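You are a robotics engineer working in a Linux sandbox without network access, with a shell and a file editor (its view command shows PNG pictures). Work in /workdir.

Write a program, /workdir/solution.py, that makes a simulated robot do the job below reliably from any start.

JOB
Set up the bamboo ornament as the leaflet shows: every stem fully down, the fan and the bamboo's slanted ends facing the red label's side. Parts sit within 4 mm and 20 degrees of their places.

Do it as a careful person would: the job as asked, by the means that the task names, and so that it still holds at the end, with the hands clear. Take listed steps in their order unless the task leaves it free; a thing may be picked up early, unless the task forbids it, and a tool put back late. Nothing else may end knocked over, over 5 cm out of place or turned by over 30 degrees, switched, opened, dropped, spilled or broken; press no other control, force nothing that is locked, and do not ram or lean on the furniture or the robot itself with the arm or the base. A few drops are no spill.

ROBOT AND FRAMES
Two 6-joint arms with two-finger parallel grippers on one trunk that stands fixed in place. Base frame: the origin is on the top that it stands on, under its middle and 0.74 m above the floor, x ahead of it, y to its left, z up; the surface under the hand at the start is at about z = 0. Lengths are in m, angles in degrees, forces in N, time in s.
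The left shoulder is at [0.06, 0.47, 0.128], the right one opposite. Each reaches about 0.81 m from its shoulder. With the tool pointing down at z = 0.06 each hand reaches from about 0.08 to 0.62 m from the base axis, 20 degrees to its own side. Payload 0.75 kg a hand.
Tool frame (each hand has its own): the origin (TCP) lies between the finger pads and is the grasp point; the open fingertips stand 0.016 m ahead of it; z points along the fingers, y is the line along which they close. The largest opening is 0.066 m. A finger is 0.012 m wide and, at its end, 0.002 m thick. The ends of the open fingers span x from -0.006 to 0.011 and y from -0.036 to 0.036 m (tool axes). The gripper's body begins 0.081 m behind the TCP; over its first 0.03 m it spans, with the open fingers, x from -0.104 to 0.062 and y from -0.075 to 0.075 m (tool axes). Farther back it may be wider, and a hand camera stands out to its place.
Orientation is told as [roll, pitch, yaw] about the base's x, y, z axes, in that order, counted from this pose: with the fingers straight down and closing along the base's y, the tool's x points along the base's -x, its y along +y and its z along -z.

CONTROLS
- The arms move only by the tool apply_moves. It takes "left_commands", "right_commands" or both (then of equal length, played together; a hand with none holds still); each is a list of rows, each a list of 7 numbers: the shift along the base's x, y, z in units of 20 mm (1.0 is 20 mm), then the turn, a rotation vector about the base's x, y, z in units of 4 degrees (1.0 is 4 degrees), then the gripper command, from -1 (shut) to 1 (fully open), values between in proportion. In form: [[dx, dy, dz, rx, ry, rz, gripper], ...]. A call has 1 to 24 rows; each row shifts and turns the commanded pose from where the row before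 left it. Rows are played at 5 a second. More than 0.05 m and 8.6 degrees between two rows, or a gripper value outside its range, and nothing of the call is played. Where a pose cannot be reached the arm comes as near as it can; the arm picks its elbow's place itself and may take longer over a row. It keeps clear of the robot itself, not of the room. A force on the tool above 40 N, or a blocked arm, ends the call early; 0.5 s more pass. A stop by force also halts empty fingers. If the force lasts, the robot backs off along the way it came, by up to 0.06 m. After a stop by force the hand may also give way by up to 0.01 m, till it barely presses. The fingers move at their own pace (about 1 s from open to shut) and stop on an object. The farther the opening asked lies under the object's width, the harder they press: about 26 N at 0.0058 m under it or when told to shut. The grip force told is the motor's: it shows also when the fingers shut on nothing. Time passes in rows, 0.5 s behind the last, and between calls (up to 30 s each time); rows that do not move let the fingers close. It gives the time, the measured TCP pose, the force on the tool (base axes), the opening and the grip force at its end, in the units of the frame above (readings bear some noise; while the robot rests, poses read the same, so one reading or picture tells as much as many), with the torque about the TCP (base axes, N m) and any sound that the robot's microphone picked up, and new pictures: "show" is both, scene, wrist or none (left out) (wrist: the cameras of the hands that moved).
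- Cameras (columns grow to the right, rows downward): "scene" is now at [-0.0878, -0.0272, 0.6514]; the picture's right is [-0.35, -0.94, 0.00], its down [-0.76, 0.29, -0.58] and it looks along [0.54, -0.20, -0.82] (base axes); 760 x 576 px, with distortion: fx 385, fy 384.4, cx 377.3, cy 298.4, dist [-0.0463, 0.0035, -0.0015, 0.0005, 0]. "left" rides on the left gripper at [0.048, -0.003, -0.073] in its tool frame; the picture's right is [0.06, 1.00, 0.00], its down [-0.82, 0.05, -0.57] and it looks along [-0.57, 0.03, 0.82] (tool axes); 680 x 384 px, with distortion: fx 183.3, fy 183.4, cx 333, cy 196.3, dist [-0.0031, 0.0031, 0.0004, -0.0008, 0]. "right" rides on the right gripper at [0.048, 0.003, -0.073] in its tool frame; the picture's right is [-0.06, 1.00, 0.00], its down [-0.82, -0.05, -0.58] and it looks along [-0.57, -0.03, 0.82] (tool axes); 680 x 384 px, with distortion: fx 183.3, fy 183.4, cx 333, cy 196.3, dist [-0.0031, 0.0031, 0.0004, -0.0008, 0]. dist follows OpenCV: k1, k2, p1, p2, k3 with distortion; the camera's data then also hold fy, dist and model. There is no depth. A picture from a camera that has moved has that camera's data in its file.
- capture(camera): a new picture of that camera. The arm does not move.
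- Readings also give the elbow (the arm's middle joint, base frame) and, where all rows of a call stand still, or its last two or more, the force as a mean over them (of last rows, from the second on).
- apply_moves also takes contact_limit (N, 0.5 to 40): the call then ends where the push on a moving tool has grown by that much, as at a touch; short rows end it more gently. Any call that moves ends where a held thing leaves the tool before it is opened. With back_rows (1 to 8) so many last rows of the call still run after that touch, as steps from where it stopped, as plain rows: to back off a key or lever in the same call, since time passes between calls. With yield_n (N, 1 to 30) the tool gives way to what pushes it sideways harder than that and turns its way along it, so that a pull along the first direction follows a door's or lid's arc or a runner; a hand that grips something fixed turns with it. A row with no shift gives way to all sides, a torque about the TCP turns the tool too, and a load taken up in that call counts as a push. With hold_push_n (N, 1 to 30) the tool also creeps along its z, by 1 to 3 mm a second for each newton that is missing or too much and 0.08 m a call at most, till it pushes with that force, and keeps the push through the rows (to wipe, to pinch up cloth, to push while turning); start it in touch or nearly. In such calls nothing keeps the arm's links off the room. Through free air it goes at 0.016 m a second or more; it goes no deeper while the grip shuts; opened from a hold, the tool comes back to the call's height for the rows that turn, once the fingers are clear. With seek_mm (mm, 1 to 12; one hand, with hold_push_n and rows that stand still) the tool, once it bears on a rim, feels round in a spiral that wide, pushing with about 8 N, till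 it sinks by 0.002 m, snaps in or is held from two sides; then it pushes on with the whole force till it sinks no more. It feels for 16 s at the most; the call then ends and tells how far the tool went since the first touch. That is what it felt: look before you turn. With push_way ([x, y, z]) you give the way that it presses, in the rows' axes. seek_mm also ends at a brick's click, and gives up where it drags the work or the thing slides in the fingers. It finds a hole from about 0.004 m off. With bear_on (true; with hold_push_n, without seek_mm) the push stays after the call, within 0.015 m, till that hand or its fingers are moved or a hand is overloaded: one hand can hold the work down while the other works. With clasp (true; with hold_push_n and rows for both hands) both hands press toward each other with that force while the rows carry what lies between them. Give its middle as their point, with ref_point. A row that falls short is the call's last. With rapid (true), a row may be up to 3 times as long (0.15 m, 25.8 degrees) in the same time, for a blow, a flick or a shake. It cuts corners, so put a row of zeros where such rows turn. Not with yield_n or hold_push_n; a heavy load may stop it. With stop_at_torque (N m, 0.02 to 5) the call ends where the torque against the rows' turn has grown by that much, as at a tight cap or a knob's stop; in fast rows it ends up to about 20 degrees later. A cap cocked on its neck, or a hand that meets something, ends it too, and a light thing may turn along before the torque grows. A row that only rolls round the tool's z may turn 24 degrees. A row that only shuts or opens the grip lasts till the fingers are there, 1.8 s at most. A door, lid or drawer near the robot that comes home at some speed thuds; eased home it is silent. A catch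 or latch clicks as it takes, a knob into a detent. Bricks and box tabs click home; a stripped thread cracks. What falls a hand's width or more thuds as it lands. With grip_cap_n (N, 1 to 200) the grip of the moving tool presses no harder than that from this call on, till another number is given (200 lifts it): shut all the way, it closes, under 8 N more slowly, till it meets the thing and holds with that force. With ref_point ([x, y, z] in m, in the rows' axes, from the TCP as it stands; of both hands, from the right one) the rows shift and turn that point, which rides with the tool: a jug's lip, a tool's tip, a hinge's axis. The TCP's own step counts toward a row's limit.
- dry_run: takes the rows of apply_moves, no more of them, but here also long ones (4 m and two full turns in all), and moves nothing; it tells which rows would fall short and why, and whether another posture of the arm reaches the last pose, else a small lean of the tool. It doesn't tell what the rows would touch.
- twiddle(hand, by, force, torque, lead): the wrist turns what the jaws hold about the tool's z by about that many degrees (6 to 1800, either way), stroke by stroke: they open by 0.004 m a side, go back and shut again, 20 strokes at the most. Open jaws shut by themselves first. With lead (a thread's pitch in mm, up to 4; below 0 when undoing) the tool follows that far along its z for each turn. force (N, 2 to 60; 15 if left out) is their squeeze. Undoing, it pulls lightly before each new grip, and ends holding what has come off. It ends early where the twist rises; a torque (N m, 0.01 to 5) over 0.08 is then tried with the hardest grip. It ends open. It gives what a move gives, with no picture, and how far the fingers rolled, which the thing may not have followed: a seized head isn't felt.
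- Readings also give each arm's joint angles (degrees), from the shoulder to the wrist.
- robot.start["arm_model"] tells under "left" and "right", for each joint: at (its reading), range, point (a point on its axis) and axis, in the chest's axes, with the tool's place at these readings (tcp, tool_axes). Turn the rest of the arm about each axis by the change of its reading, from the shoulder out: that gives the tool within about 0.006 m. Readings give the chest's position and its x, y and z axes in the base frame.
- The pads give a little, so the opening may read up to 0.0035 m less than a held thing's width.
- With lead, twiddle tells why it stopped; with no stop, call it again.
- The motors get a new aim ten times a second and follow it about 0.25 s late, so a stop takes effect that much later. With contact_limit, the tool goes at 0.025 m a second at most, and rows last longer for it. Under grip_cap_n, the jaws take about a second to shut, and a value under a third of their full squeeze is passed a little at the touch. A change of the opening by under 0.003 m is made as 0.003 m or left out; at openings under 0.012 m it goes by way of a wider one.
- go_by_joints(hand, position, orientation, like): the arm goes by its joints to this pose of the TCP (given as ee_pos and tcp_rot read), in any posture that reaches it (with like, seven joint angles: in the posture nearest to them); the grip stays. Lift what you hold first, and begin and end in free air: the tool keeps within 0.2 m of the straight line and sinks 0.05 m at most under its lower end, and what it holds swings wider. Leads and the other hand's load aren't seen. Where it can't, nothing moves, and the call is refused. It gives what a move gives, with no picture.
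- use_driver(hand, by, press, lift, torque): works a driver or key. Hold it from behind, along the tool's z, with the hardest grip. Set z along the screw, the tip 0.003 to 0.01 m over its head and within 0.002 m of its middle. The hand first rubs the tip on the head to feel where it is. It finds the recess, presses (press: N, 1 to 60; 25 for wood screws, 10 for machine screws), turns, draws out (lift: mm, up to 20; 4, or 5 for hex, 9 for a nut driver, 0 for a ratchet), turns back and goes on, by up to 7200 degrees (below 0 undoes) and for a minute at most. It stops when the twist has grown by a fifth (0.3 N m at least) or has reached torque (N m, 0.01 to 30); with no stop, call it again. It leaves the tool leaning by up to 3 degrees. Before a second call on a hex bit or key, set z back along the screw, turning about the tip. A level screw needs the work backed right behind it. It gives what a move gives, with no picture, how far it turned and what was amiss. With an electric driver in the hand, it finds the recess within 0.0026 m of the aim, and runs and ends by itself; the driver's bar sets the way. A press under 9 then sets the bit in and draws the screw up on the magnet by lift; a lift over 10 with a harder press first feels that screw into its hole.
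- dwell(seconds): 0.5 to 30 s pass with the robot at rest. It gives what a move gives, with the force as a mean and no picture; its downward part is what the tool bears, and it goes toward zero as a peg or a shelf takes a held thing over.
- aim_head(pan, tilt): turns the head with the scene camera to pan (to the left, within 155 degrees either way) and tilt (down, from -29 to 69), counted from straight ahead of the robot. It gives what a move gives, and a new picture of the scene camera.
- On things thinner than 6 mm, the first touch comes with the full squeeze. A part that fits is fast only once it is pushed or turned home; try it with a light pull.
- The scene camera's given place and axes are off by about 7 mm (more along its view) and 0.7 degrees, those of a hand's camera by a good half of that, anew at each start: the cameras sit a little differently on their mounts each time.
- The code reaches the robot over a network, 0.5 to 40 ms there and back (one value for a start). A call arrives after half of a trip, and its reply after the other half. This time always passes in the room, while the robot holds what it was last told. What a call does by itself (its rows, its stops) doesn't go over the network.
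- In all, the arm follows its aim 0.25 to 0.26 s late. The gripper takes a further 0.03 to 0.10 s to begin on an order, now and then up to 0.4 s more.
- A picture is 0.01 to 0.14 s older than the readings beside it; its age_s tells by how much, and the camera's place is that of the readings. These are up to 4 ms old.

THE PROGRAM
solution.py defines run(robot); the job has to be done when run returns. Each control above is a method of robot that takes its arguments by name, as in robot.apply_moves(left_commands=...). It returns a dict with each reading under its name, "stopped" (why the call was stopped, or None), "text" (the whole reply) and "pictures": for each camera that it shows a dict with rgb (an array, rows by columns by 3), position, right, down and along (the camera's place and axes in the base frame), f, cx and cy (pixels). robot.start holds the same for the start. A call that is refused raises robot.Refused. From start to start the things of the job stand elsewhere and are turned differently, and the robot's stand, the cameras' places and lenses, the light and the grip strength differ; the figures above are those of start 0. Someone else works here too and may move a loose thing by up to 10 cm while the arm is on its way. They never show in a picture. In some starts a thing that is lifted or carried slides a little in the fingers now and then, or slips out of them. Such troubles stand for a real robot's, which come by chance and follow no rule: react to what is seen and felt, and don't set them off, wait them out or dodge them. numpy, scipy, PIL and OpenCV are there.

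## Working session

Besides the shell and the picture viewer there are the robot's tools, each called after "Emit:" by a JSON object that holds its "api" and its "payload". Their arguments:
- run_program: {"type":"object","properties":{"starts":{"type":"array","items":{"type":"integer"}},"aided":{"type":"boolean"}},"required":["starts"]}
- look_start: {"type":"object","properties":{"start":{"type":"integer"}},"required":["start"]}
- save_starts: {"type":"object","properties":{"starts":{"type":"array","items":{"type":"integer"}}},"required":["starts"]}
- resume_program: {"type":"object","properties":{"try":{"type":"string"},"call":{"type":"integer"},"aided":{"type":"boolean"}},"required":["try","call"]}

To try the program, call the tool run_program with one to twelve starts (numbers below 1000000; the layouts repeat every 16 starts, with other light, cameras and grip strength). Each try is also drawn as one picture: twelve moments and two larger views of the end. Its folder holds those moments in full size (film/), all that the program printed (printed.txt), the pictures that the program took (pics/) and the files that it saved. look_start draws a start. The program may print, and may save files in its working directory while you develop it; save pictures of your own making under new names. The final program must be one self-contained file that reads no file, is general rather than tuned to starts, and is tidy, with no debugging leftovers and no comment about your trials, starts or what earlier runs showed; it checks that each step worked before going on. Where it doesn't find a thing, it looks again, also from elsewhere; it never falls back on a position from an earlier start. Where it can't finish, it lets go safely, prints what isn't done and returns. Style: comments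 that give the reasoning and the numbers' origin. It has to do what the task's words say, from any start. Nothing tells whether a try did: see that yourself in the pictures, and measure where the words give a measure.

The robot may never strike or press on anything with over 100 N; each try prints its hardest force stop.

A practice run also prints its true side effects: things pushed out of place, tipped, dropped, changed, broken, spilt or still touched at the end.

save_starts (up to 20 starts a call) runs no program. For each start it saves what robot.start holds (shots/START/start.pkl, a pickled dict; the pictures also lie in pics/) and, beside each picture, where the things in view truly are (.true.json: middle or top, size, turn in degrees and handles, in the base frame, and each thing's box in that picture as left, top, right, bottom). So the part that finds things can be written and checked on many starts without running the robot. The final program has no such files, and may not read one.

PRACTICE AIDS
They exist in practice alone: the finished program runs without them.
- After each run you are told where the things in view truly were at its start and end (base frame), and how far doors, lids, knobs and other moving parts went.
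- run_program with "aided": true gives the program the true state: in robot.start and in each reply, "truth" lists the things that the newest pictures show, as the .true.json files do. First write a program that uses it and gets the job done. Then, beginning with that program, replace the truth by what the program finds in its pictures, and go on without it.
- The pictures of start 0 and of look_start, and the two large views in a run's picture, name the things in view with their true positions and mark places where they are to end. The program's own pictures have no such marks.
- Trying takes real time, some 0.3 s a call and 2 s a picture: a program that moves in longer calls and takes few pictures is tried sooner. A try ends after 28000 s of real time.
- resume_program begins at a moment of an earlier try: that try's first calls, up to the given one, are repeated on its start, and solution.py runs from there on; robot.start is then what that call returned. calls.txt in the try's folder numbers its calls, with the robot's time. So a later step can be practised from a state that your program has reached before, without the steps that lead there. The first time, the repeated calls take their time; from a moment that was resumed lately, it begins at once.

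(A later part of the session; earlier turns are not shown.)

View /workdir/v/m0.png

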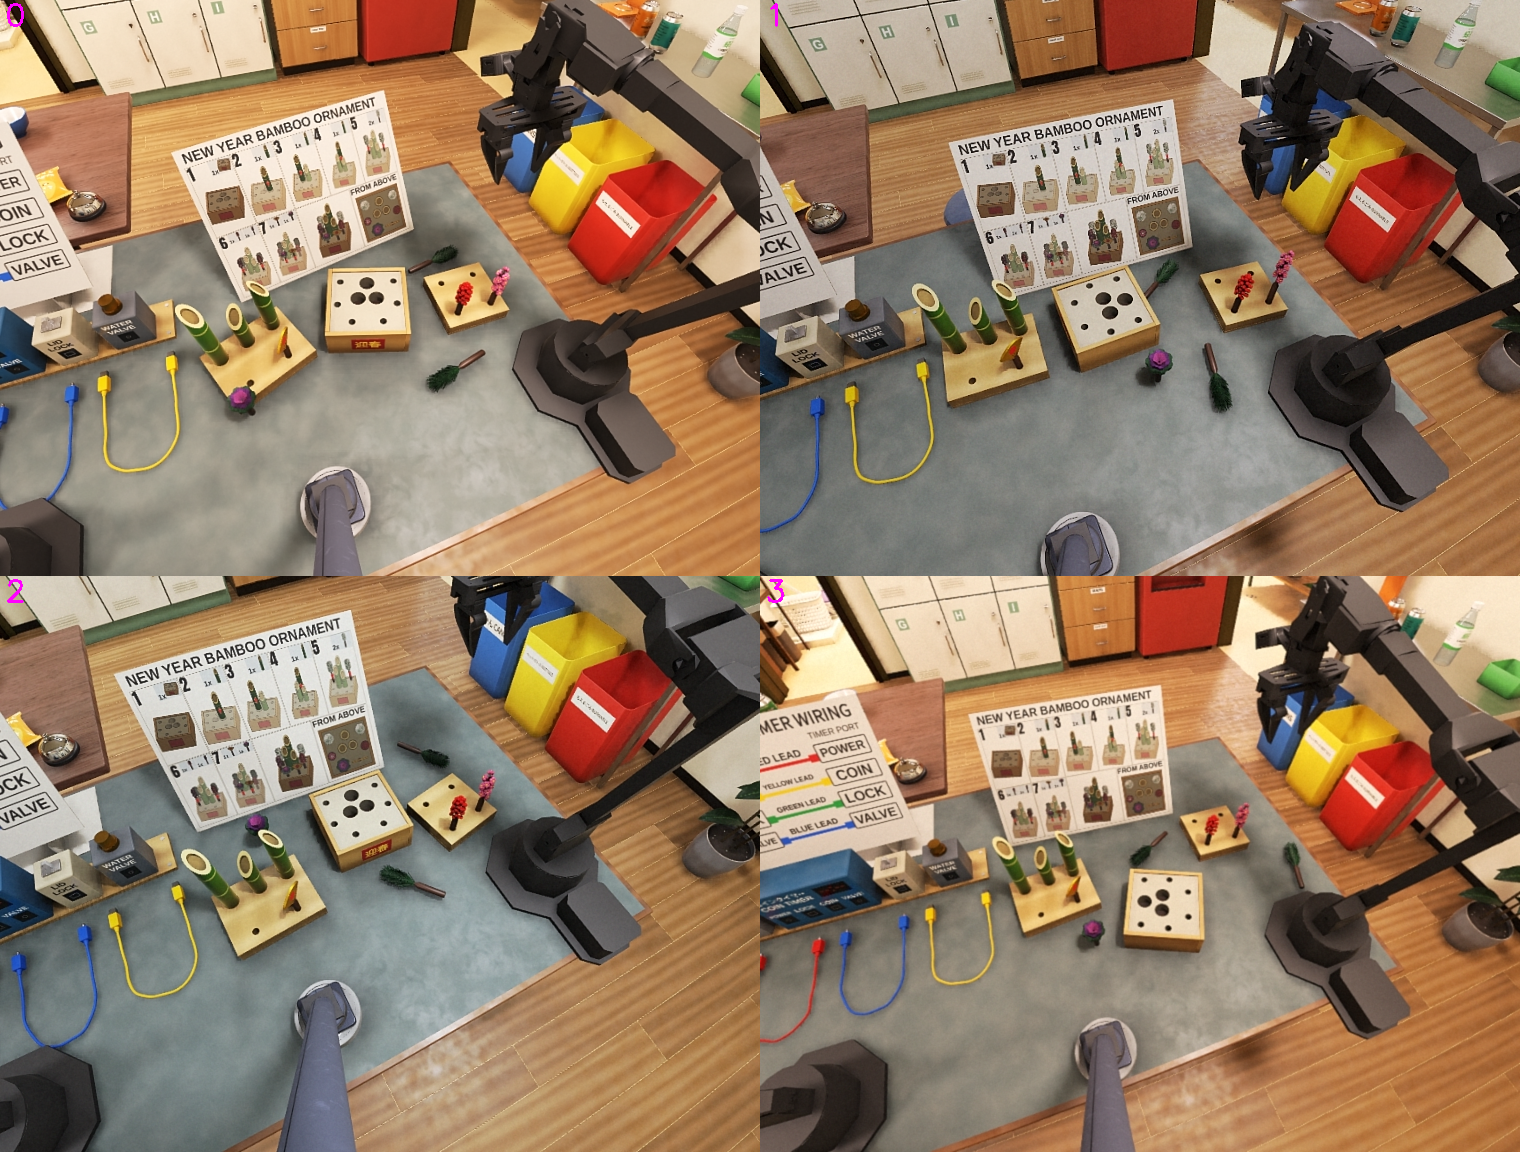

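View /workdir/v/m1.png

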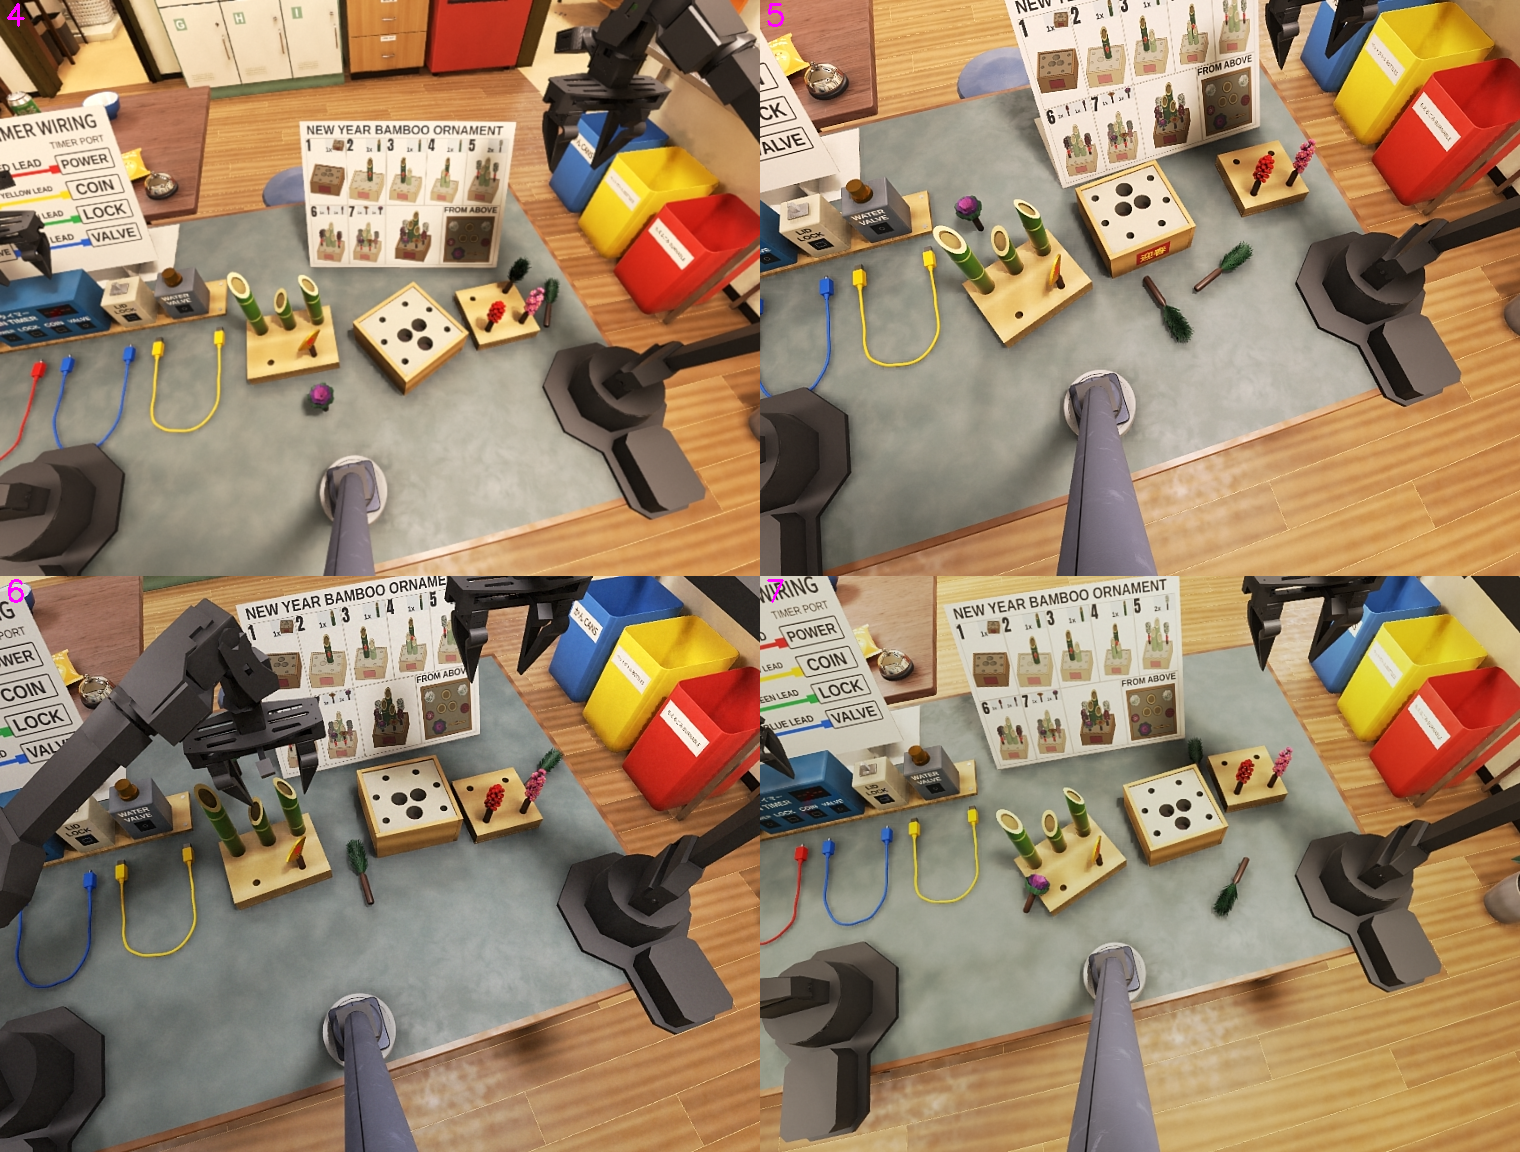

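View /workdir/v/m2.png

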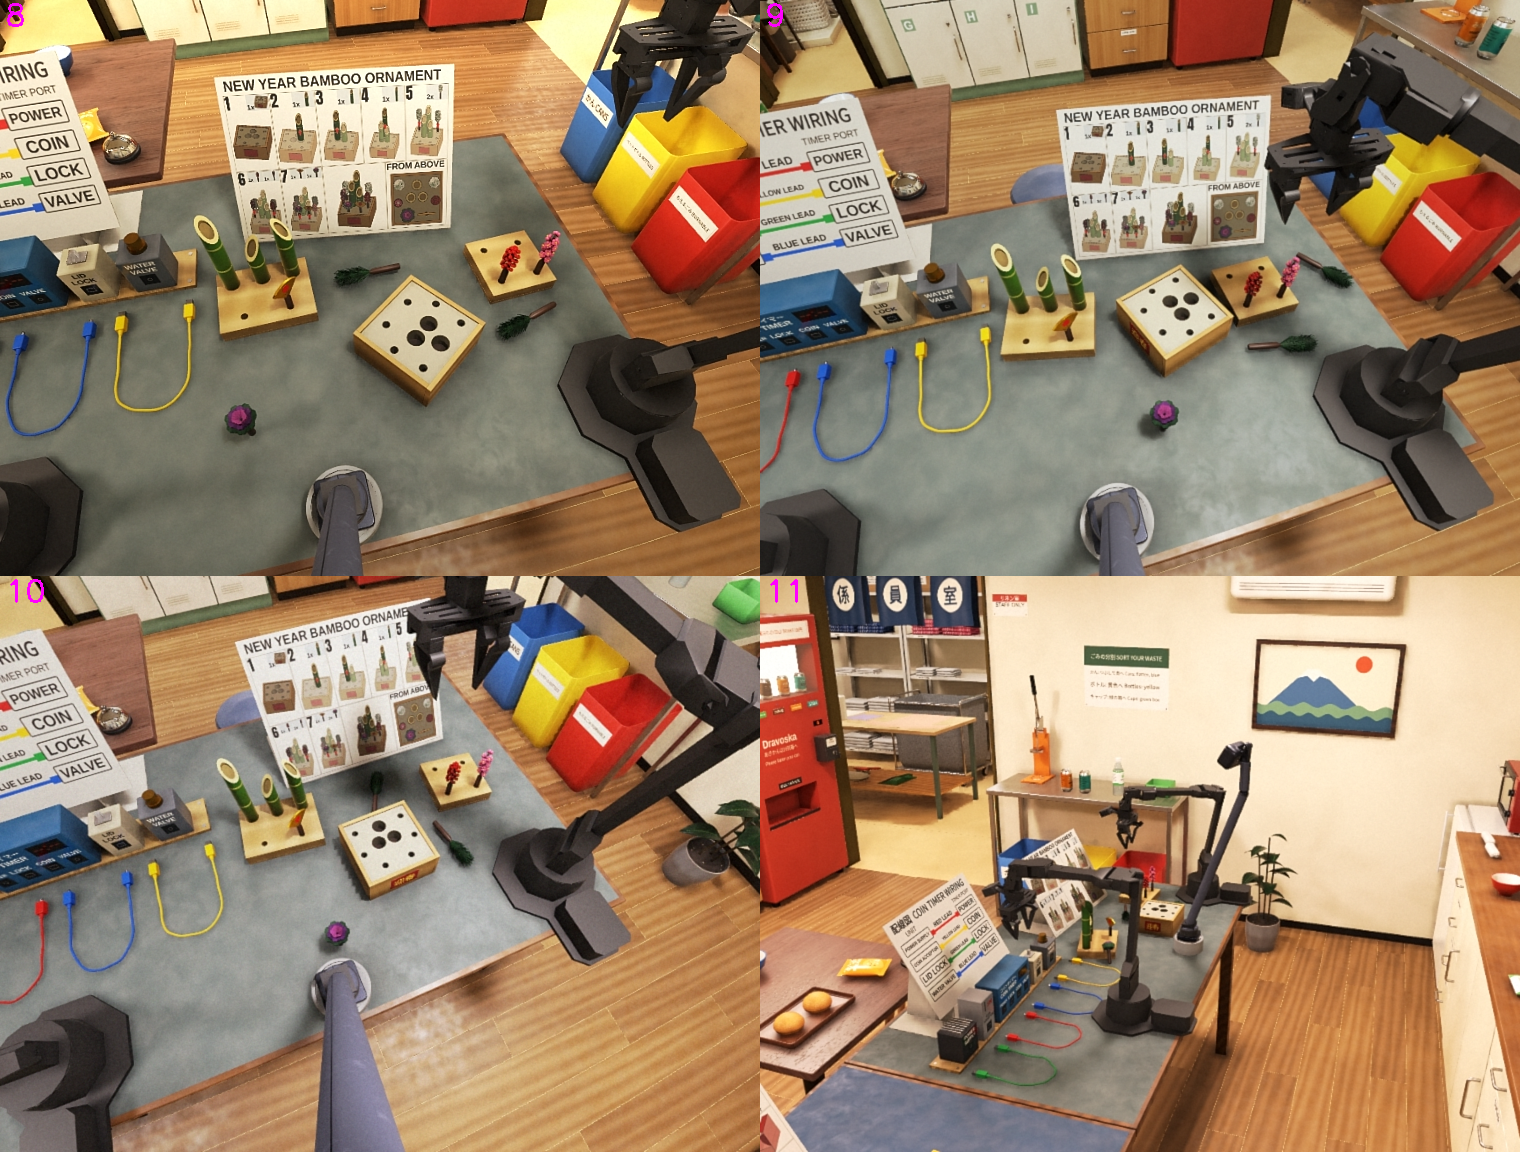

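View /workdir/v/m3.png

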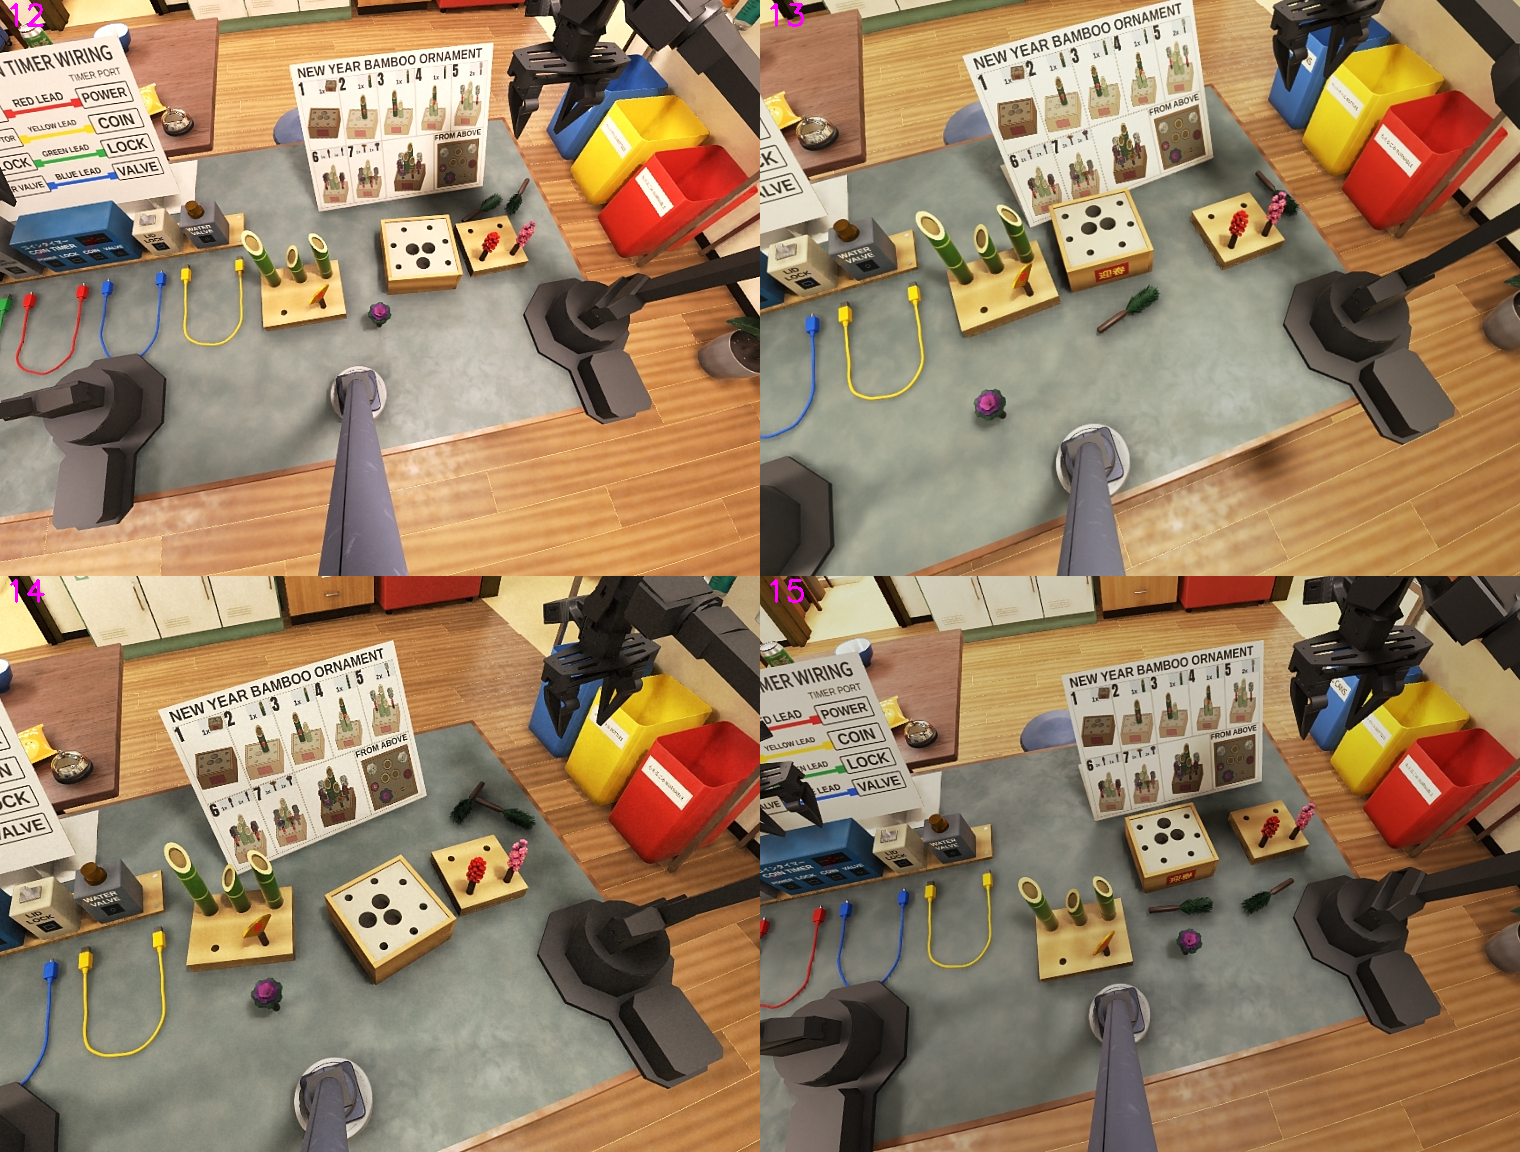

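```bash
cd /workdir; cat > tl.py <<'E'
import json,pickle,glob
def truth(i):
    th=[]
    for c in ['scene','right','left']:
        for t in json.load(open(f'shots/{i}/pics/000_{c}.true.json'))['things']:
            if not any(t['name']==u['name'] and t['centre']==u['centre'] for u in th): th.append(t)
    return th
def start(i): return pickle.load(open(f'shots/{i}/start.pkl','rb'))
E
python3 -c "
from tl import *
for i in range(16):
    d=start(i); p=d['pictures']['scene']
    print('==',i,p['position'],p['along'],p['f'],d.get('head pan, tilt'),d['left_ee_pos'],d['right_ee_pos'],d['right_tcp_rot'],d['chest position'])
    for t in truth(i):
        if any(k in t['name'] for k in ['plug','lead','wiring']): continue
        print('  ',t['name'],t['centre'],t.get('size') if i<2 else '',t.get('yaw'),t.get('tilt'))
"
```

```text
== 0 [-0.0878 -0.0272  0.6514] [ 0.5411 -0.2042 -0.8158] 385.0 [-20.7, 54.7] [0.3963, 0.4692, 0.2849] [0.3036, -0.4014, 0.2919] [-0.2, 0.9, 0.2] [0.0001, -0.0001, 0.1278]
   ornament base [0.3, -0.157, 0.034] [0.15, 0.15, 0.068] -109.0 0
   short bamboo [0.315, 0.073, 0.069] [0.028, 0.028, 0.125] -118.0 0
   middle bamboo [0.335, 0.021, 0.084] [0.028, 0.028, 0.155] 2.0 0
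   tall bamboo [0.295, 0.124, 0.099] [0.028, 0.028, 0.185] -33.0 0
   pine sprig [0.382, -0.34, 0.015] [0.03, 0.03, 0.128] 10.0 90
   pine sprig [0.135, -0.268, 0.015] [0.03, 0.03, 0.128] -168.0 90
   plum blossom sprig [0.233, -0.391, 0.069] [0.025, 0.025, 0.125] -92.0 0
   berry sprig [0.235, -0.319, 0.065] [0.027, 0.027, 0.117] -92.0 0
   purple kale rosette [0.19, 0.094, 0.038] [0.042, 0.042, 0.076] -163.0 0
   gold fan [0.26, 0.008, 0.051] [0.054, 0.012, 0.09] -28.0 0
   sprig stand [0.272, -0.356, 0.014] [0.128, 0.128, 0.028] -92.0 0
== 1 [-0.0869 -0.0325  0.6549] [ 0.5614 -0.2499 -0.7889] 410.7 [-24.0, 52.1] [0.396, 0.4686, 0.2505] [0.3145, -0.4571, 0.2583] [-0.1, 0.9, 0.1] [0.0, 0.0002, 0.128]
   ornament base [0.341, -0.166, 0.034] [0.15, 0.15, 0.068] 179.0 0
   short bamboo [0.383, 0.04, 0.069] [0.028, 0.028, 0.125] -143.0 0
   middle bamboo [0.38, -0.015, 0.084] [0.028, 0.028, 0.155] -23.0 0
   tall bamboo [0.387, 0.095, 0.099] [0.028, 0.028, 0.185] -58.0 0
   pine sprig [0.393, -0.301, 0.015] [0.03, 0.03, 0.128] 32.0 90
   pine sprig [0.161, -0.298, 0.015] [0.03, 0.03, 0.128] -106.0 90
   plum blossom sprig [0.26, -0.476, 0.077] [0.025, 0.025, 0.125] -120.0 15
   berry sprig [0.261, -0.398, 0.065] [0.027, 0.027, 0.117] -120.0 6
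   purple kale rosette [0.201, -0.208, 0.038] [0.042, 0.042, 0.076] -61.0 0
   gold fan [0.306, 0.004, 0.051] [0.054, 0.012, 0.09] -53.0 0
   sprig stand [0.293, -0.434, 0.014] [0.128, 0.128, 0.028] -97.0 0
   ornament leaflet [0.566, -0.211, 0.133] [0.42, 0.193, 0.265] -93.0 0
== 2 [-0.1007 -0.0313  0.6411] [ 0.4041 -0.2135 -0.8895] 376.6 [-27.8, 62.8] [0.3964, 0.4712, 0.2856] [0.3461, -0.4644, 0.292] [0.0, 1.0, 0.0] [0.0002, -0.0001, 0.1279]
   ornament base [0.301, -0.203, 0.034]  -92.0 0
   short bamboo [0.259, 0.022, 0.069]  -135.0 0
   middle bamboo [0.263, -0.033, 0.084]  -15.0 0
   tall bamboo [0.254, 0.077, 0.099]  -50.0 0
   pine sprig [0.143, -0.23, 0.015]  129.0 90
   pine sprig [0.413, -0.413, 0.015]  -57.0 90
   plum blossom sprig [0.219, -0.425, 0.069]  -78.0 0
   berry sprig [0.204, -0.354, 0.065]  -78.0 0
   purple kale rosette [0.361, -0.02, 0.038]  54.0 0
   gold fan [0.187, -0.024, 0.051]  -45.0 0
   sprig stand [0.249, -0.382, 0.014]  -78.0 0
== 3 [-0.088  -0.0249  0.6502] [ 0.5349 -0.1852 -0.8244] 342.2 [-19.1, 55.5] [0.3967, 0.4687, 0.3032] [0.3399, -0.4495, 0.3098] [-0.2, 1.0, -0.6] [0.0001, -0.0001, 0.128]
   ornament base [0.212, -0.186, 0.034]  -24.0 0
   short bamboo [0.367, 0.023, 0.069]  -134.0 0
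   middle bamboo [0.372, -0.032, 0.084]  -14.0 0
   tall bamboo [0.361, 0.077, 0.099]  -49.0 0
   pine sprig [0.389, -0.221, 0.015]  -151.0 90
   pine sprig [0.23, -0.524, 0.015]  70.0 90
   plum blossom sprig [0.344, -0.422, 0.069]  -91.0 0
   berry sprig [0.346, -0.35, 0.065]  -91.0 0
   purple kale rosette [0.201, -0.037, 0.038]  66.0 0
   gold fan [0.296, -0.025, 0.051]  -44.0 0
   sprig stand [0.383, -0.387, 0.014]  -91.0 0
== 4 [-0.0842 -0.0158  0.6516] [ 0.5683 -0.119  -0.8141] 371.2 [-11.8, 54.5] [0.3946, 0.4692, 0.2018] [0.2991, -0.3833, 0.3486] [-0.4, 0.9, 0.0] [-0.0001, -0.0001, 0.1281]
   ornament base [0.241, -0.148, 0.034]  117.0 0
   short bamboo [0.319, 0.073, 0.069]  -140.0 0
   middle bamboo [0.319, 0.018, 0.084]  -20.0 0
   tall bamboo [0.319, 0.128, 0.099]  -55.0 0
   pine sprig [0.302, -0.375, 0.07]  18.0 5
   pine sprig [0.269, -0.461, 0.015]  58.0 90
   plum blossom sprig [0.229, -0.375, 0.069]  -88.0 0
   berry sprig [0.226, -0.303, 0.065]  -88.0 0
   purple kale rosette [0.147, 0.027, 0.038]  -96.0 0
   gold fan [0.244, 0.033, 0.051]  -50.0 0
   sprig stand [0.265, -0.337, 0.014]  -88.0 0
== 5 [-0.1006 -0.0186  0.6372] [ 0.383  -0.1202 -0.9159] 412.2 [-17.4, 66.3] [0.3963, 0.4716, 0.2731] [0.3077, -0.3765, 0.2805] [-0.3, 0.8, 0.0] [0.0001, 0.0001, 0.128]
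   ornament base [0.287, -0.14, 0.034]  -83.0 0
   short bamboo [0.257, 0.074, 0.069]  -118.0 0
   middle bamboo [0.277, 0.023, 0.084]  2.0 0
   tall bamboo [0.237, 0.125, 0.099]  -33.0 0
   pine sprig [0.162, -0.258, 0.015]  23.0 90
   pine sprig [0.12, -0.142, 0.015]  104.0 90
   plum blossom sprig [0.28, -0.434, 0.069]  -89.0 0
   berry sprig [0.279, -0.362, 0.065]  -89.0 0
   purple kale rosette [0.369, 0.122, 0.038]  -60.0 0
   gold fan [0.202, 0.009, 0.051]  -28.0 0
   sprig stand [0.317, -0.398, 0.014]  -89.0 0
   ornament leaflet [0.522, -0.24, 0.133]  -85.0 0
== 6 [-0.0937 -0.0194  0.6429] [ 0.4613 -0.1358 -0.8768] 421.6 [-16.4, 61.3] [0.2869, 0.0256, 0.2327] [0.3157, -0.2757, 0.3247] [-0.7, 0.8, 0.1] [-0.0002, 0.0001, 0.1281]
   ornament base [0.349, -0.185, 0.034]  88.0 0
   short bamboo [0.354, 0.07, 0.069]  -134.0 0
   middle bamboo [0.36, 0.015, 0.084]  -14.0 0
   tall bamboo [0.349, 0.124, 0.099]  -49.0 0
   pine sprig [0.254, -0.073, 0.015]  89.0 90
   pine sprig [0.369, -0.472, 0.015]  31.0 90
   plum blossom sprig [0.28, -0.384, 0.069]  -90.0 0
   berry sprig [0.281, -0.312, 0.065]  -90.0 0
   purple kale rosette [0.549, 0.103, 0.038]  5.0 0
   gold fan [0.284, 0.023, 0.051]  -44.0 0
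   bamboo stand [0.32, 0.066, 0.014]  -84.0 0
   sprig stand [0.318, -0.348, 0.014]  -90.0 0
   ornament leaflet [0.601, -0.191, 0.133]  -90.0 0
== 7 [-0.0997 -0.0143  0.6368] [ 0.3862 -0.0916 -0.9179] 372.8 [-13.3, 66.6] [0.3945, 0.4712, 0.2021] [0.2849, -0.3071, 0.3372] [-0.6, 0.8, 0.1] [0.0, -0.0, 0.128]
   ornament base [0.268, -0.173, 0.034]  96.0 0
   short bamboo [0.256, 0.052, 0.069]  -116.0 0
   middle bamboo [0.278, 0.001, 0.084]  4.0 0
   tall bamboo [0.233, 0.102, 0.099]  -31.0 0
   pine sprig [0.396, -0.264, 0.015]  78.0 90
   pine sprig [0.106, -0.243, 0.015]  -133.0 90
   plum blossom sprig [0.292, -0.386, 0.069]  -90.0 0
   berry sprig [0.292, -0.314, 0.065]  -90.0 0
   purple kale rosette [0.169, 0.113, 0.03]  88.0 46
   gold fan [0.203, -0.015, 0.051]  -26.0 0
   sprig stand [0.33, -0.35, 0.014]  -90.0 0
== 8 [-0.0868 -0.0167  0.649 ] [ 0.5393 -0.1235 -0.833 ] 421.6 [-12.9, 56.4] [0.3946, 0.4712, 0.2022] [0.3174, -0.4715, 0.3421] [-0.1, 1.0, 0.1] [-0.0001, 0.0001, 0.1281]
   ornament base [0.222, -0.164, 0.034]  127.0 0
   short bamboo [0.408, 0.077, 0.069]  -138.0 0
   middle bamboo [0.41, 0.022, 0.084]  -18.0 0
   tall bamboo [0.406, 0.132, 0.099]  -53.0 0
   pine sprig [0.225, -0.366, 0.015]  -163.0 90
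   pine sprig [0.387, -0.113, 0.015]  -178.0 90
   plum blossom sprig [0.309, -0.418, 0.069]  -86.0 0
   berry sprig [0.304, -0.346, 0.065]  -86.0 0
   purple kale rosette [0.137, 0.12, 0.038]  -104.0 0
   gold fan [0.335, 0.034, 0.051]  -48.0 0
   sprig stand [0.344, -0.379, 0.014]  -86.0 0
== 9 [-0.0834 -0.0204  0.654 ] [ 0.5855 -0.1562 -0.7955] 404.5 [-14.9, 52.7] [0.3964, 0.4686, 0.2745] [0.2671, -0.3539, 0.2813] [-0.4, 0.9, 0.0] [-0.0002, 0.0002, 0.1281]
   ornament base [0.301, -0.18, 0.034]  -161.0 0
   short bamboo [0.395, 0.035, 0.069]  -152.0 0
   middle bamboo [0.384, -0.019, 0.084]  -32.0 0
   tall bamboo [0.407, 0.088, 0.099]  -67.0 0
   pine sprig [0.202, -0.36, 0.015]  -12.0 90
   pine sprig [0.344, -0.531, 0.015]  -58.0 90
   plum blossom sprig [0.298, -0.399, 0.069]  -88.0 0
   berry sprig [0.296, -0.327, 0.065]  -88.0 0
   purple kale rosette [0.12, -0.104, 0.038]  -65.0 0
   gold fan [0.314, 0.011, 0.051]  -62.0 0
   sprig stand [0.335, -0.362, 0.014]  -88.0 0
   ornament leaflet [0.585, -0.257, 0.133]  -99.0 0
== 10 [-0.0985 -0.0251  0.6406] [ 0.4158 -0.1698 -0.8935] 342.5 [-22.2, 63.3] [0.3004, 0.4694, 0.3197] [0.2911, -0.3015, 0.3232] [-0.6, 0.8, 0.1] [0.0001, 0.0001, 0.1281]
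   ornament base [0.222, -0.18, 0.034]  -87.0 0
   short bamboo [0.407, 0.003, 0.069]  -145.0 0
   middle bamboo [0.402, -0.052, 0.084]  -25.0 0
   tall bamboo [0.412, 0.058, 0.099]  -60.0 0
   pine sprig [0.195, -0.32, 0.015]  -80.0 90
   pine sprig [0.382, -0.221, 0.015]  64.0 90
   plum blossom sprig [0.304, -0.439, 0.069]  -95.0 0
   berry sprig [0.31, -0.367, 0.065]  -95.0 0
   purple kale rosette [0.085, -0.025, 0.038]  -76.0 0
   gold fan [0.329, -0.03, 0.051]  -55.0 0
   sprig stand [0.344, -0.406, 0.014]  -95.0 0
   ornament leaflet [0.583, -0.244, 0.133]  -89.0 0
== 11 [-0.539   2.2721  1.1917] [ 0.2979 -0.8792 -0.3718] 756.3 None [0.3951, 0.4709, 0.2294] [0.3354, -0.3499, 0.2365] [-0.4, 1.0, 0.2] [0.0001, 0.0, 0.1281]
   ornament base [0.147, -0.14, 0.034]  179.0 0
   short bamboo [0.332, 0.099, 0.069]  -124.0 0
   middle bamboo [0.347, 0.046, 0.084]  -4.0 0
   tall bamboo [0.317, 0.152, 0.099]  -39.0 0
   pine sprig [0.291, -0.188, 0.015]  -161.0 90
   plum blossom sprig [0.248, -0.389, 0.069]  -94.0 0
   berry sprig [0.254, -0.318, 0.065]  -94.0 0
   purple kale rosette [0.231, 0.168, 0.03]  -144.0 47
   gold fan [0.271, 0.04, 0.051]  -34.0 0
   sprig stand [0.289, -0.356, 0.014]  -94.0 0
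   ornament leaflet [0.537, -0.144, 0.133]  -96.0 0
== 12 [-0.0975 -0.0126  0.6382] [ 0.4096 -0.0826 -0.9085] 334.6 [-11.4, 65.3] [0.2998, 0.4712, 0.313] [0.2922, -0.3383, 0.3188] [-0.5, 0.8, 0.0] [-0.0, 0.0, 0.1282]
   ornament base [0.269, -0.176, 0.034]  85.0 0
   short bamboo [0.263, 0.082, 0.069]  -140.0 0
   middle bamboo [0.263, 0.027, 0.084]  -20.0 0
   tall bamboo [0.263, 0.137, 0.099]  -55.0 0
   pine sprig [0.378, -0.364, 0.015]  26.0 90
   pine sprig [0.402, -0.468, 0.015]  -133.0 90
   plum blossom sprig [0.238, -0.384, 0.069]  -88.0 0
   berry sprig [0.237, -0.312, 0.065]  -88.0 0
   purple kale rosette [0.137, -0.065, 0.038]  114.0 0
   gold fan [0.188, 0.042, 0.051]  -50.0 0
   sprig stand [0.275, -0.347, 0.014]  -88.0 0
   ornament leaflet [0.55, -0.183, 0.133]  -89.0 0
== 13 [-0.095  -0.0244  0.6433] [ 0.454  -0.1707 -0.8745] 411.4 [-20.6, 61.0] [0.3957, 0.4695, 0.2753] [0.3577, -0.46, 0.2818] [0.0, 1.1, -0.2] [0.0, -0.0, 0.1279]
   ornament base [0.36, -0.127, 0.034]  -92.0 0
   short bamboo [0.368, 0.064, 0.069]  -137.0 0
   middle bamboo [0.372, 0.009, 0.084]  -17.0 0
   tall bamboo [0.365, 0.119, 0.099]  -52.0 0
   pine sprig [0.363, -0.501, 0.015]  -82.0 90
   pine sprig [0.215, -0.129, 0.015]  19.0 90
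   plum blossom sprig [0.27, -0.418, 0.069]  -87.0 0
   berry sprig [0.266, -0.346, 0.065]  -87.0 0
   purple kale rosette [0.117, 0.111, 0.038]  -120.0 0
   gold fan [0.296, 0.02, 0.051]  -47.0 0
   sprig stand [0.306, -0.38, 0.014]  -87.0 0
== 14 [-0.087  -0.0245  0.6512] [ 0.5466 -0.1833 -0.8171] 433.5 [-18.5, 54.8] [0.396, 0.4691, 0.2708] [0.3163, -0.4736, 0.278] [0.0, 1.0, -0.1] [-0.0001, -0.0001, 0.1281]
   ornament base [0.232, -0.158, 0.034]  14.0 0
   short bamboo [0.336, 0.067, 0.069]  -152.0 0
   middle bamboo [0.325, 0.014, 0.084]  -32.0 0
   tall bamboo [0.347, 0.121, 0.099]  -67.0 0
   pine sprig [0.393, -0.463, 0.015]  -52.0 90
   pine sprig [0.444, -0.407, 0.015]  -143.0 90
   plum blossom sprig [0.237, -0.379, 0.069]  -90.0 0
   berry sprig [0.236, -0.307, 0.065]  -90.0 0
   purple kale rosette [0.155, 0.051, 0.038]  52.0 0
   gold fan [0.255, 0.043, 0.051]  -62.0 0
   sprig stand [0.275, -0.343, 0.014]  -90.0 0
== 15 [-0.093  -0.0161  0.6428] [ 0.465  -0.1119 -0.8782] 356.8 [-13.5, 61.4] [0.3943, 0.4717, 0.2018] [0.2386, -0.3449, 0.353] [-0.5, 0.7, 0.0] [0.0001, -0.0001, 0.1279]
   ornament base [0.302, -0.169, 0.034]  -88.0 0
   short bamboo [0.187, 0.038, 0.069]  -142.0 0
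   middle bamboo [0.185, -0.017, 0.084]  -22.0 0
   tall bamboo [0.189, 0.093, 0.099]  -57.0 0
   pine sprig [0.171, -0.158, 0.015]  -7.0 90
   pine sprig [0.156, -0.335, 0.015]  -162.0 90
   plum blossom sprig [0.266, -0.433, 0.069]  -87.0 0
   berry sprig [0.263, -0.361, 0.065]  -87.0 0
   purple kale rosette [0.086, -0.142, 0.038]  156.0 0
   gold fan [0.111, 0.001, 0.051]  -52.0 0
   sprig stand [0.302, -0.395, 0.014]  -87.0 0
```

Emit:
{"api": "look_start", "payload": {"start": 8}}

```text
time: 0.0
left_ee_pos: [0.3946, 0.4712, 0.2022]
left_tcp_rot: [0.0, 1.1, -0.1]
left_wrist_force: [0.2, 0.6, 0.7]
left_ft_torque: [-0.02, -0.01, 0.02]
left_gripper_width: 0.066
left_grasp_force: 0.0
left_joint angles: [-0.2, -3.7, 0.0, 99.4, 0.0, 85.5, -0.3]
left_elbow: [0.1, 0.4699, 0.431]
right_ee_pos: [0.3174, -0.4715, 0.3421]
right_tcp_rot: [-0.1, 1.0, 0.1]
right_wrist_force: [0.0, 1.2, 0.6]
right_ft_torque: [-0.04, -0.03, -0.01]
right_gripper_width: 0.066
right_grasp_force: 0.0
right_joint angles: [-0.2, -14.7, 0.0, 83.5, -0.1, 112.3, -0.5]
right_elbow: [0.041, -0.47, 0.4329]
chest position: [-0.0001, 0.0001, 0.1281]
chest axes: [[1.0, -0.0002, 0.0], [0.0002, 1.0, 0.0], [0.0, 0.0, 1.0]]
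head pan, tilt: [-12.9, 56.4]
pictures: runs/002_start8/pics/000_scene.png, runs/002_start8/pics/000_right.png, runs/002_start8/pics/000_left.png
```

View /workdir/runs/002_start8/pics/000_scene.png

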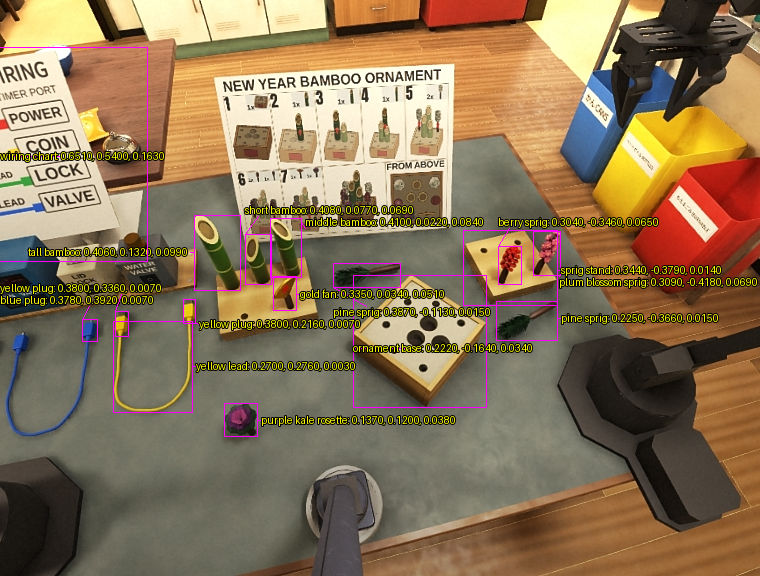

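```bash
cd /workdir; python3 -c "
import cv2,numpy as np
im=cv2.imread('shots/8/pics/000_scene.png')[55:250,205:465]
cv2.imwrite('v/a.png',cv2.resize(im,None,fx=5,fy=5,interpolation=cv2.INTER_CUBIC))
from tl import *
print(start(11)['text'])
"
```

```text
time: 0.0
left_ee_pos: [0.3951, 0.4709, 0.2294]
left_tcp_rot: [-0.1, 1.1, 0.0]
left_wrist_force: [0.2, 0.4, 0.7]
left_ft_torque: [-0.01, -0.03, 0.02]
left_gripper_width: 0.0661
left_grasp_force: 0.0
left_joint angles: [-0.2, -3.9, 0.0, 94.3, 0.0, 90.7, -0.3]
left_elbow: [0.0991, 0.4699, 0.431]
right_ee_pos: [0.3354, -0.3499, 0.2365]
right_tcp_rot: [-0.4, 1.0, 0.2]
right_wrist_force: [0.4, -0.4, -0.3]
right_ft_torque: [-0.02, -0.02, -0.02]
right_gripper_width: 0.0661
right_grasp_force: 0.1
right_joint angles: [23.6, -10.4, 0.0, 99.9, 0.0, 91.6, 23.3]
right_elbow: [0.064, -0.468, 0.4338]
chest position: [0.0001, 0.0, 0.1281]
chest axes: [[1.0, 0.0, 0.0], [0.0, 1.0, 0.0], [0.0, 0.0, 1.0]]
```

View /workdir/v/a.png

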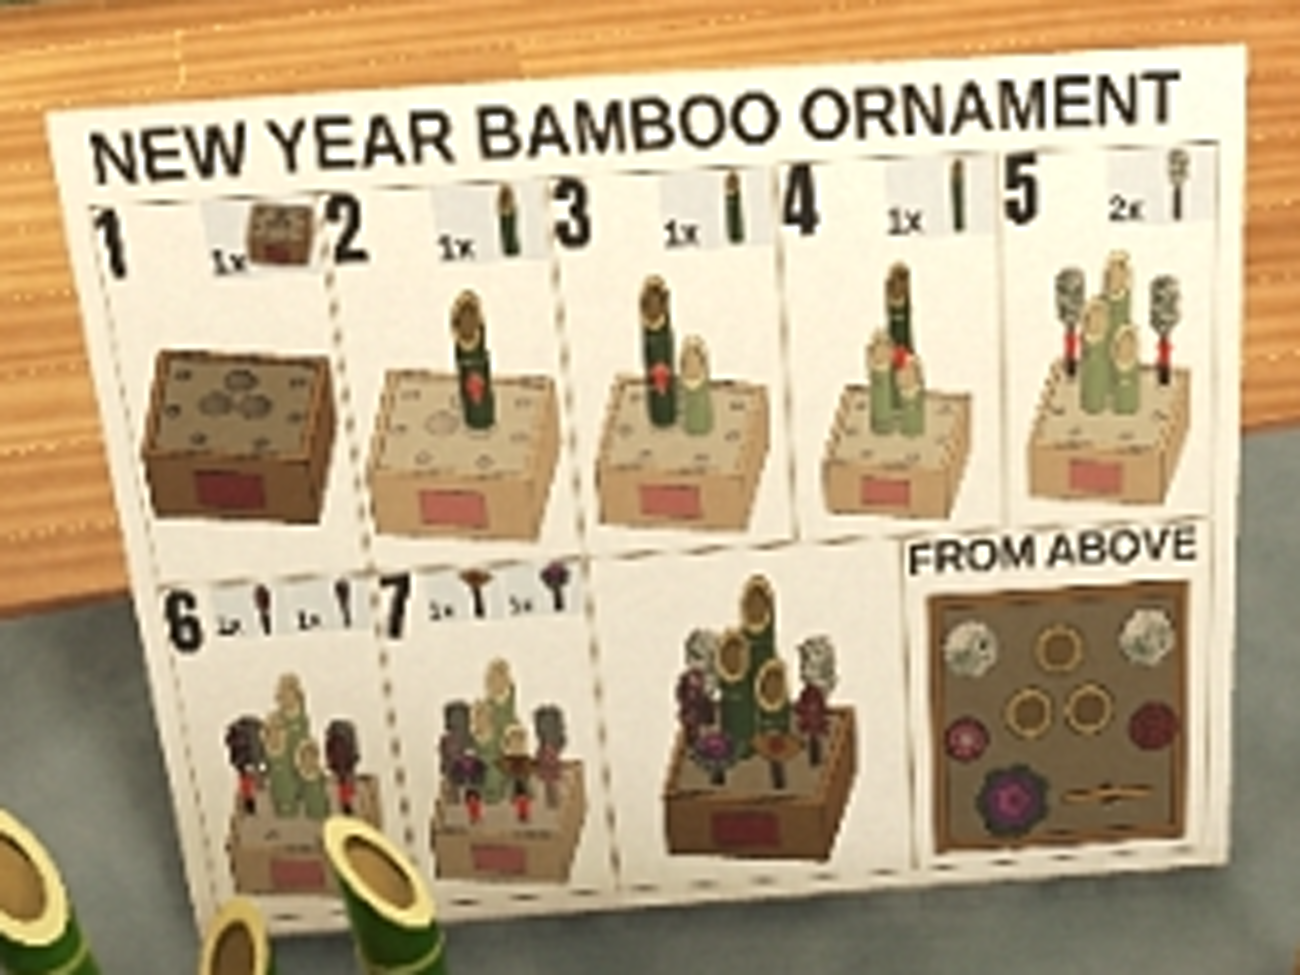

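Emit:
{"api": "save_starts", "payload": {"starts": [16,17,18,19,20,21,22,23,24,25,26,27,28,29,30,31,43,59,75,1003]}}

```text
shots/16: start.pkl, pics/000_scene.true.json, pics/000_right.true.json, pics/000_left.true.json
shots/17: start.pkl, pics/000_scene.true.json, pics/000_right.true.json, pics/000_left.true.json
shots/18: start.pkl, pics/000_scene.true.json, pics/000_right.true.json, pics/000_left.true.json
shots/19: start.pkl, pics/000_scene.true.json, pics/000_right.true.json, pics/000_left.true.json
shots/20: start.pkl, pics/000_scene.true.json, pics/000_right.true.json, pics/000_left.true.json
shots/21: start.pkl, pics/000_scene.true.json, pics/000_right.true.json, pics/000_left.true.json
shots/22: start.pkl, pics/000_scene.true.json, pics/000_right.true.json, pics/000_left.true.json
shots/23: start.pkl, pics/000_scene.true.json, pics/000_right.true.json, pics/000_left.true.json
shots/24: start.pkl, pics/000_scene.true.json, pics/000_right.true.json, pics/000_left.true.json
shots/25: start.pkl, pics/000_scene.true.json, pics/000_right.true.json, pics/000_left.true.json
shots/26: start.pkl, pics/000_scene.true.json, pics/000_right.true.json, pics/000_left.true.json
shots/27: start.pkl, pics/000_scene.true.json, pics/000_right.true.json, pics/000_left.true.json
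shots/28: start.pkl, pics/000_scene.true.json, pics/000_right.true.json, pics/000_left.true.json
shots/29: start.pkl, pics/000_scene.true.json, pics/000_right.true.json, pics/000_left.true.json
shots/30: start.pkl, pics/000_scene.true.json, pics/000_right.true.json, pics/000_left.true.json
shots/31: start.pkl, pics/000_scene.true.json, pics/000_right.true.json, pics/000_left.true.json
shots/43: start.pkl, pics/000_scene.true.json, pics/000_right.true.json, pics/000_left.true.json
shots/59: start.pkl, pics/000_scene.true.json, pics/000_right.true.json, pics/000_left.true.json
shots/75: start.pkl, pics/000_scene.true.json, pics/000_right.true.json, pics/000_left.true.json
shots/1003: start.pkl, pics/000_scene.true.json, pics/000_right.true.json, pics/000_left.true.json
```

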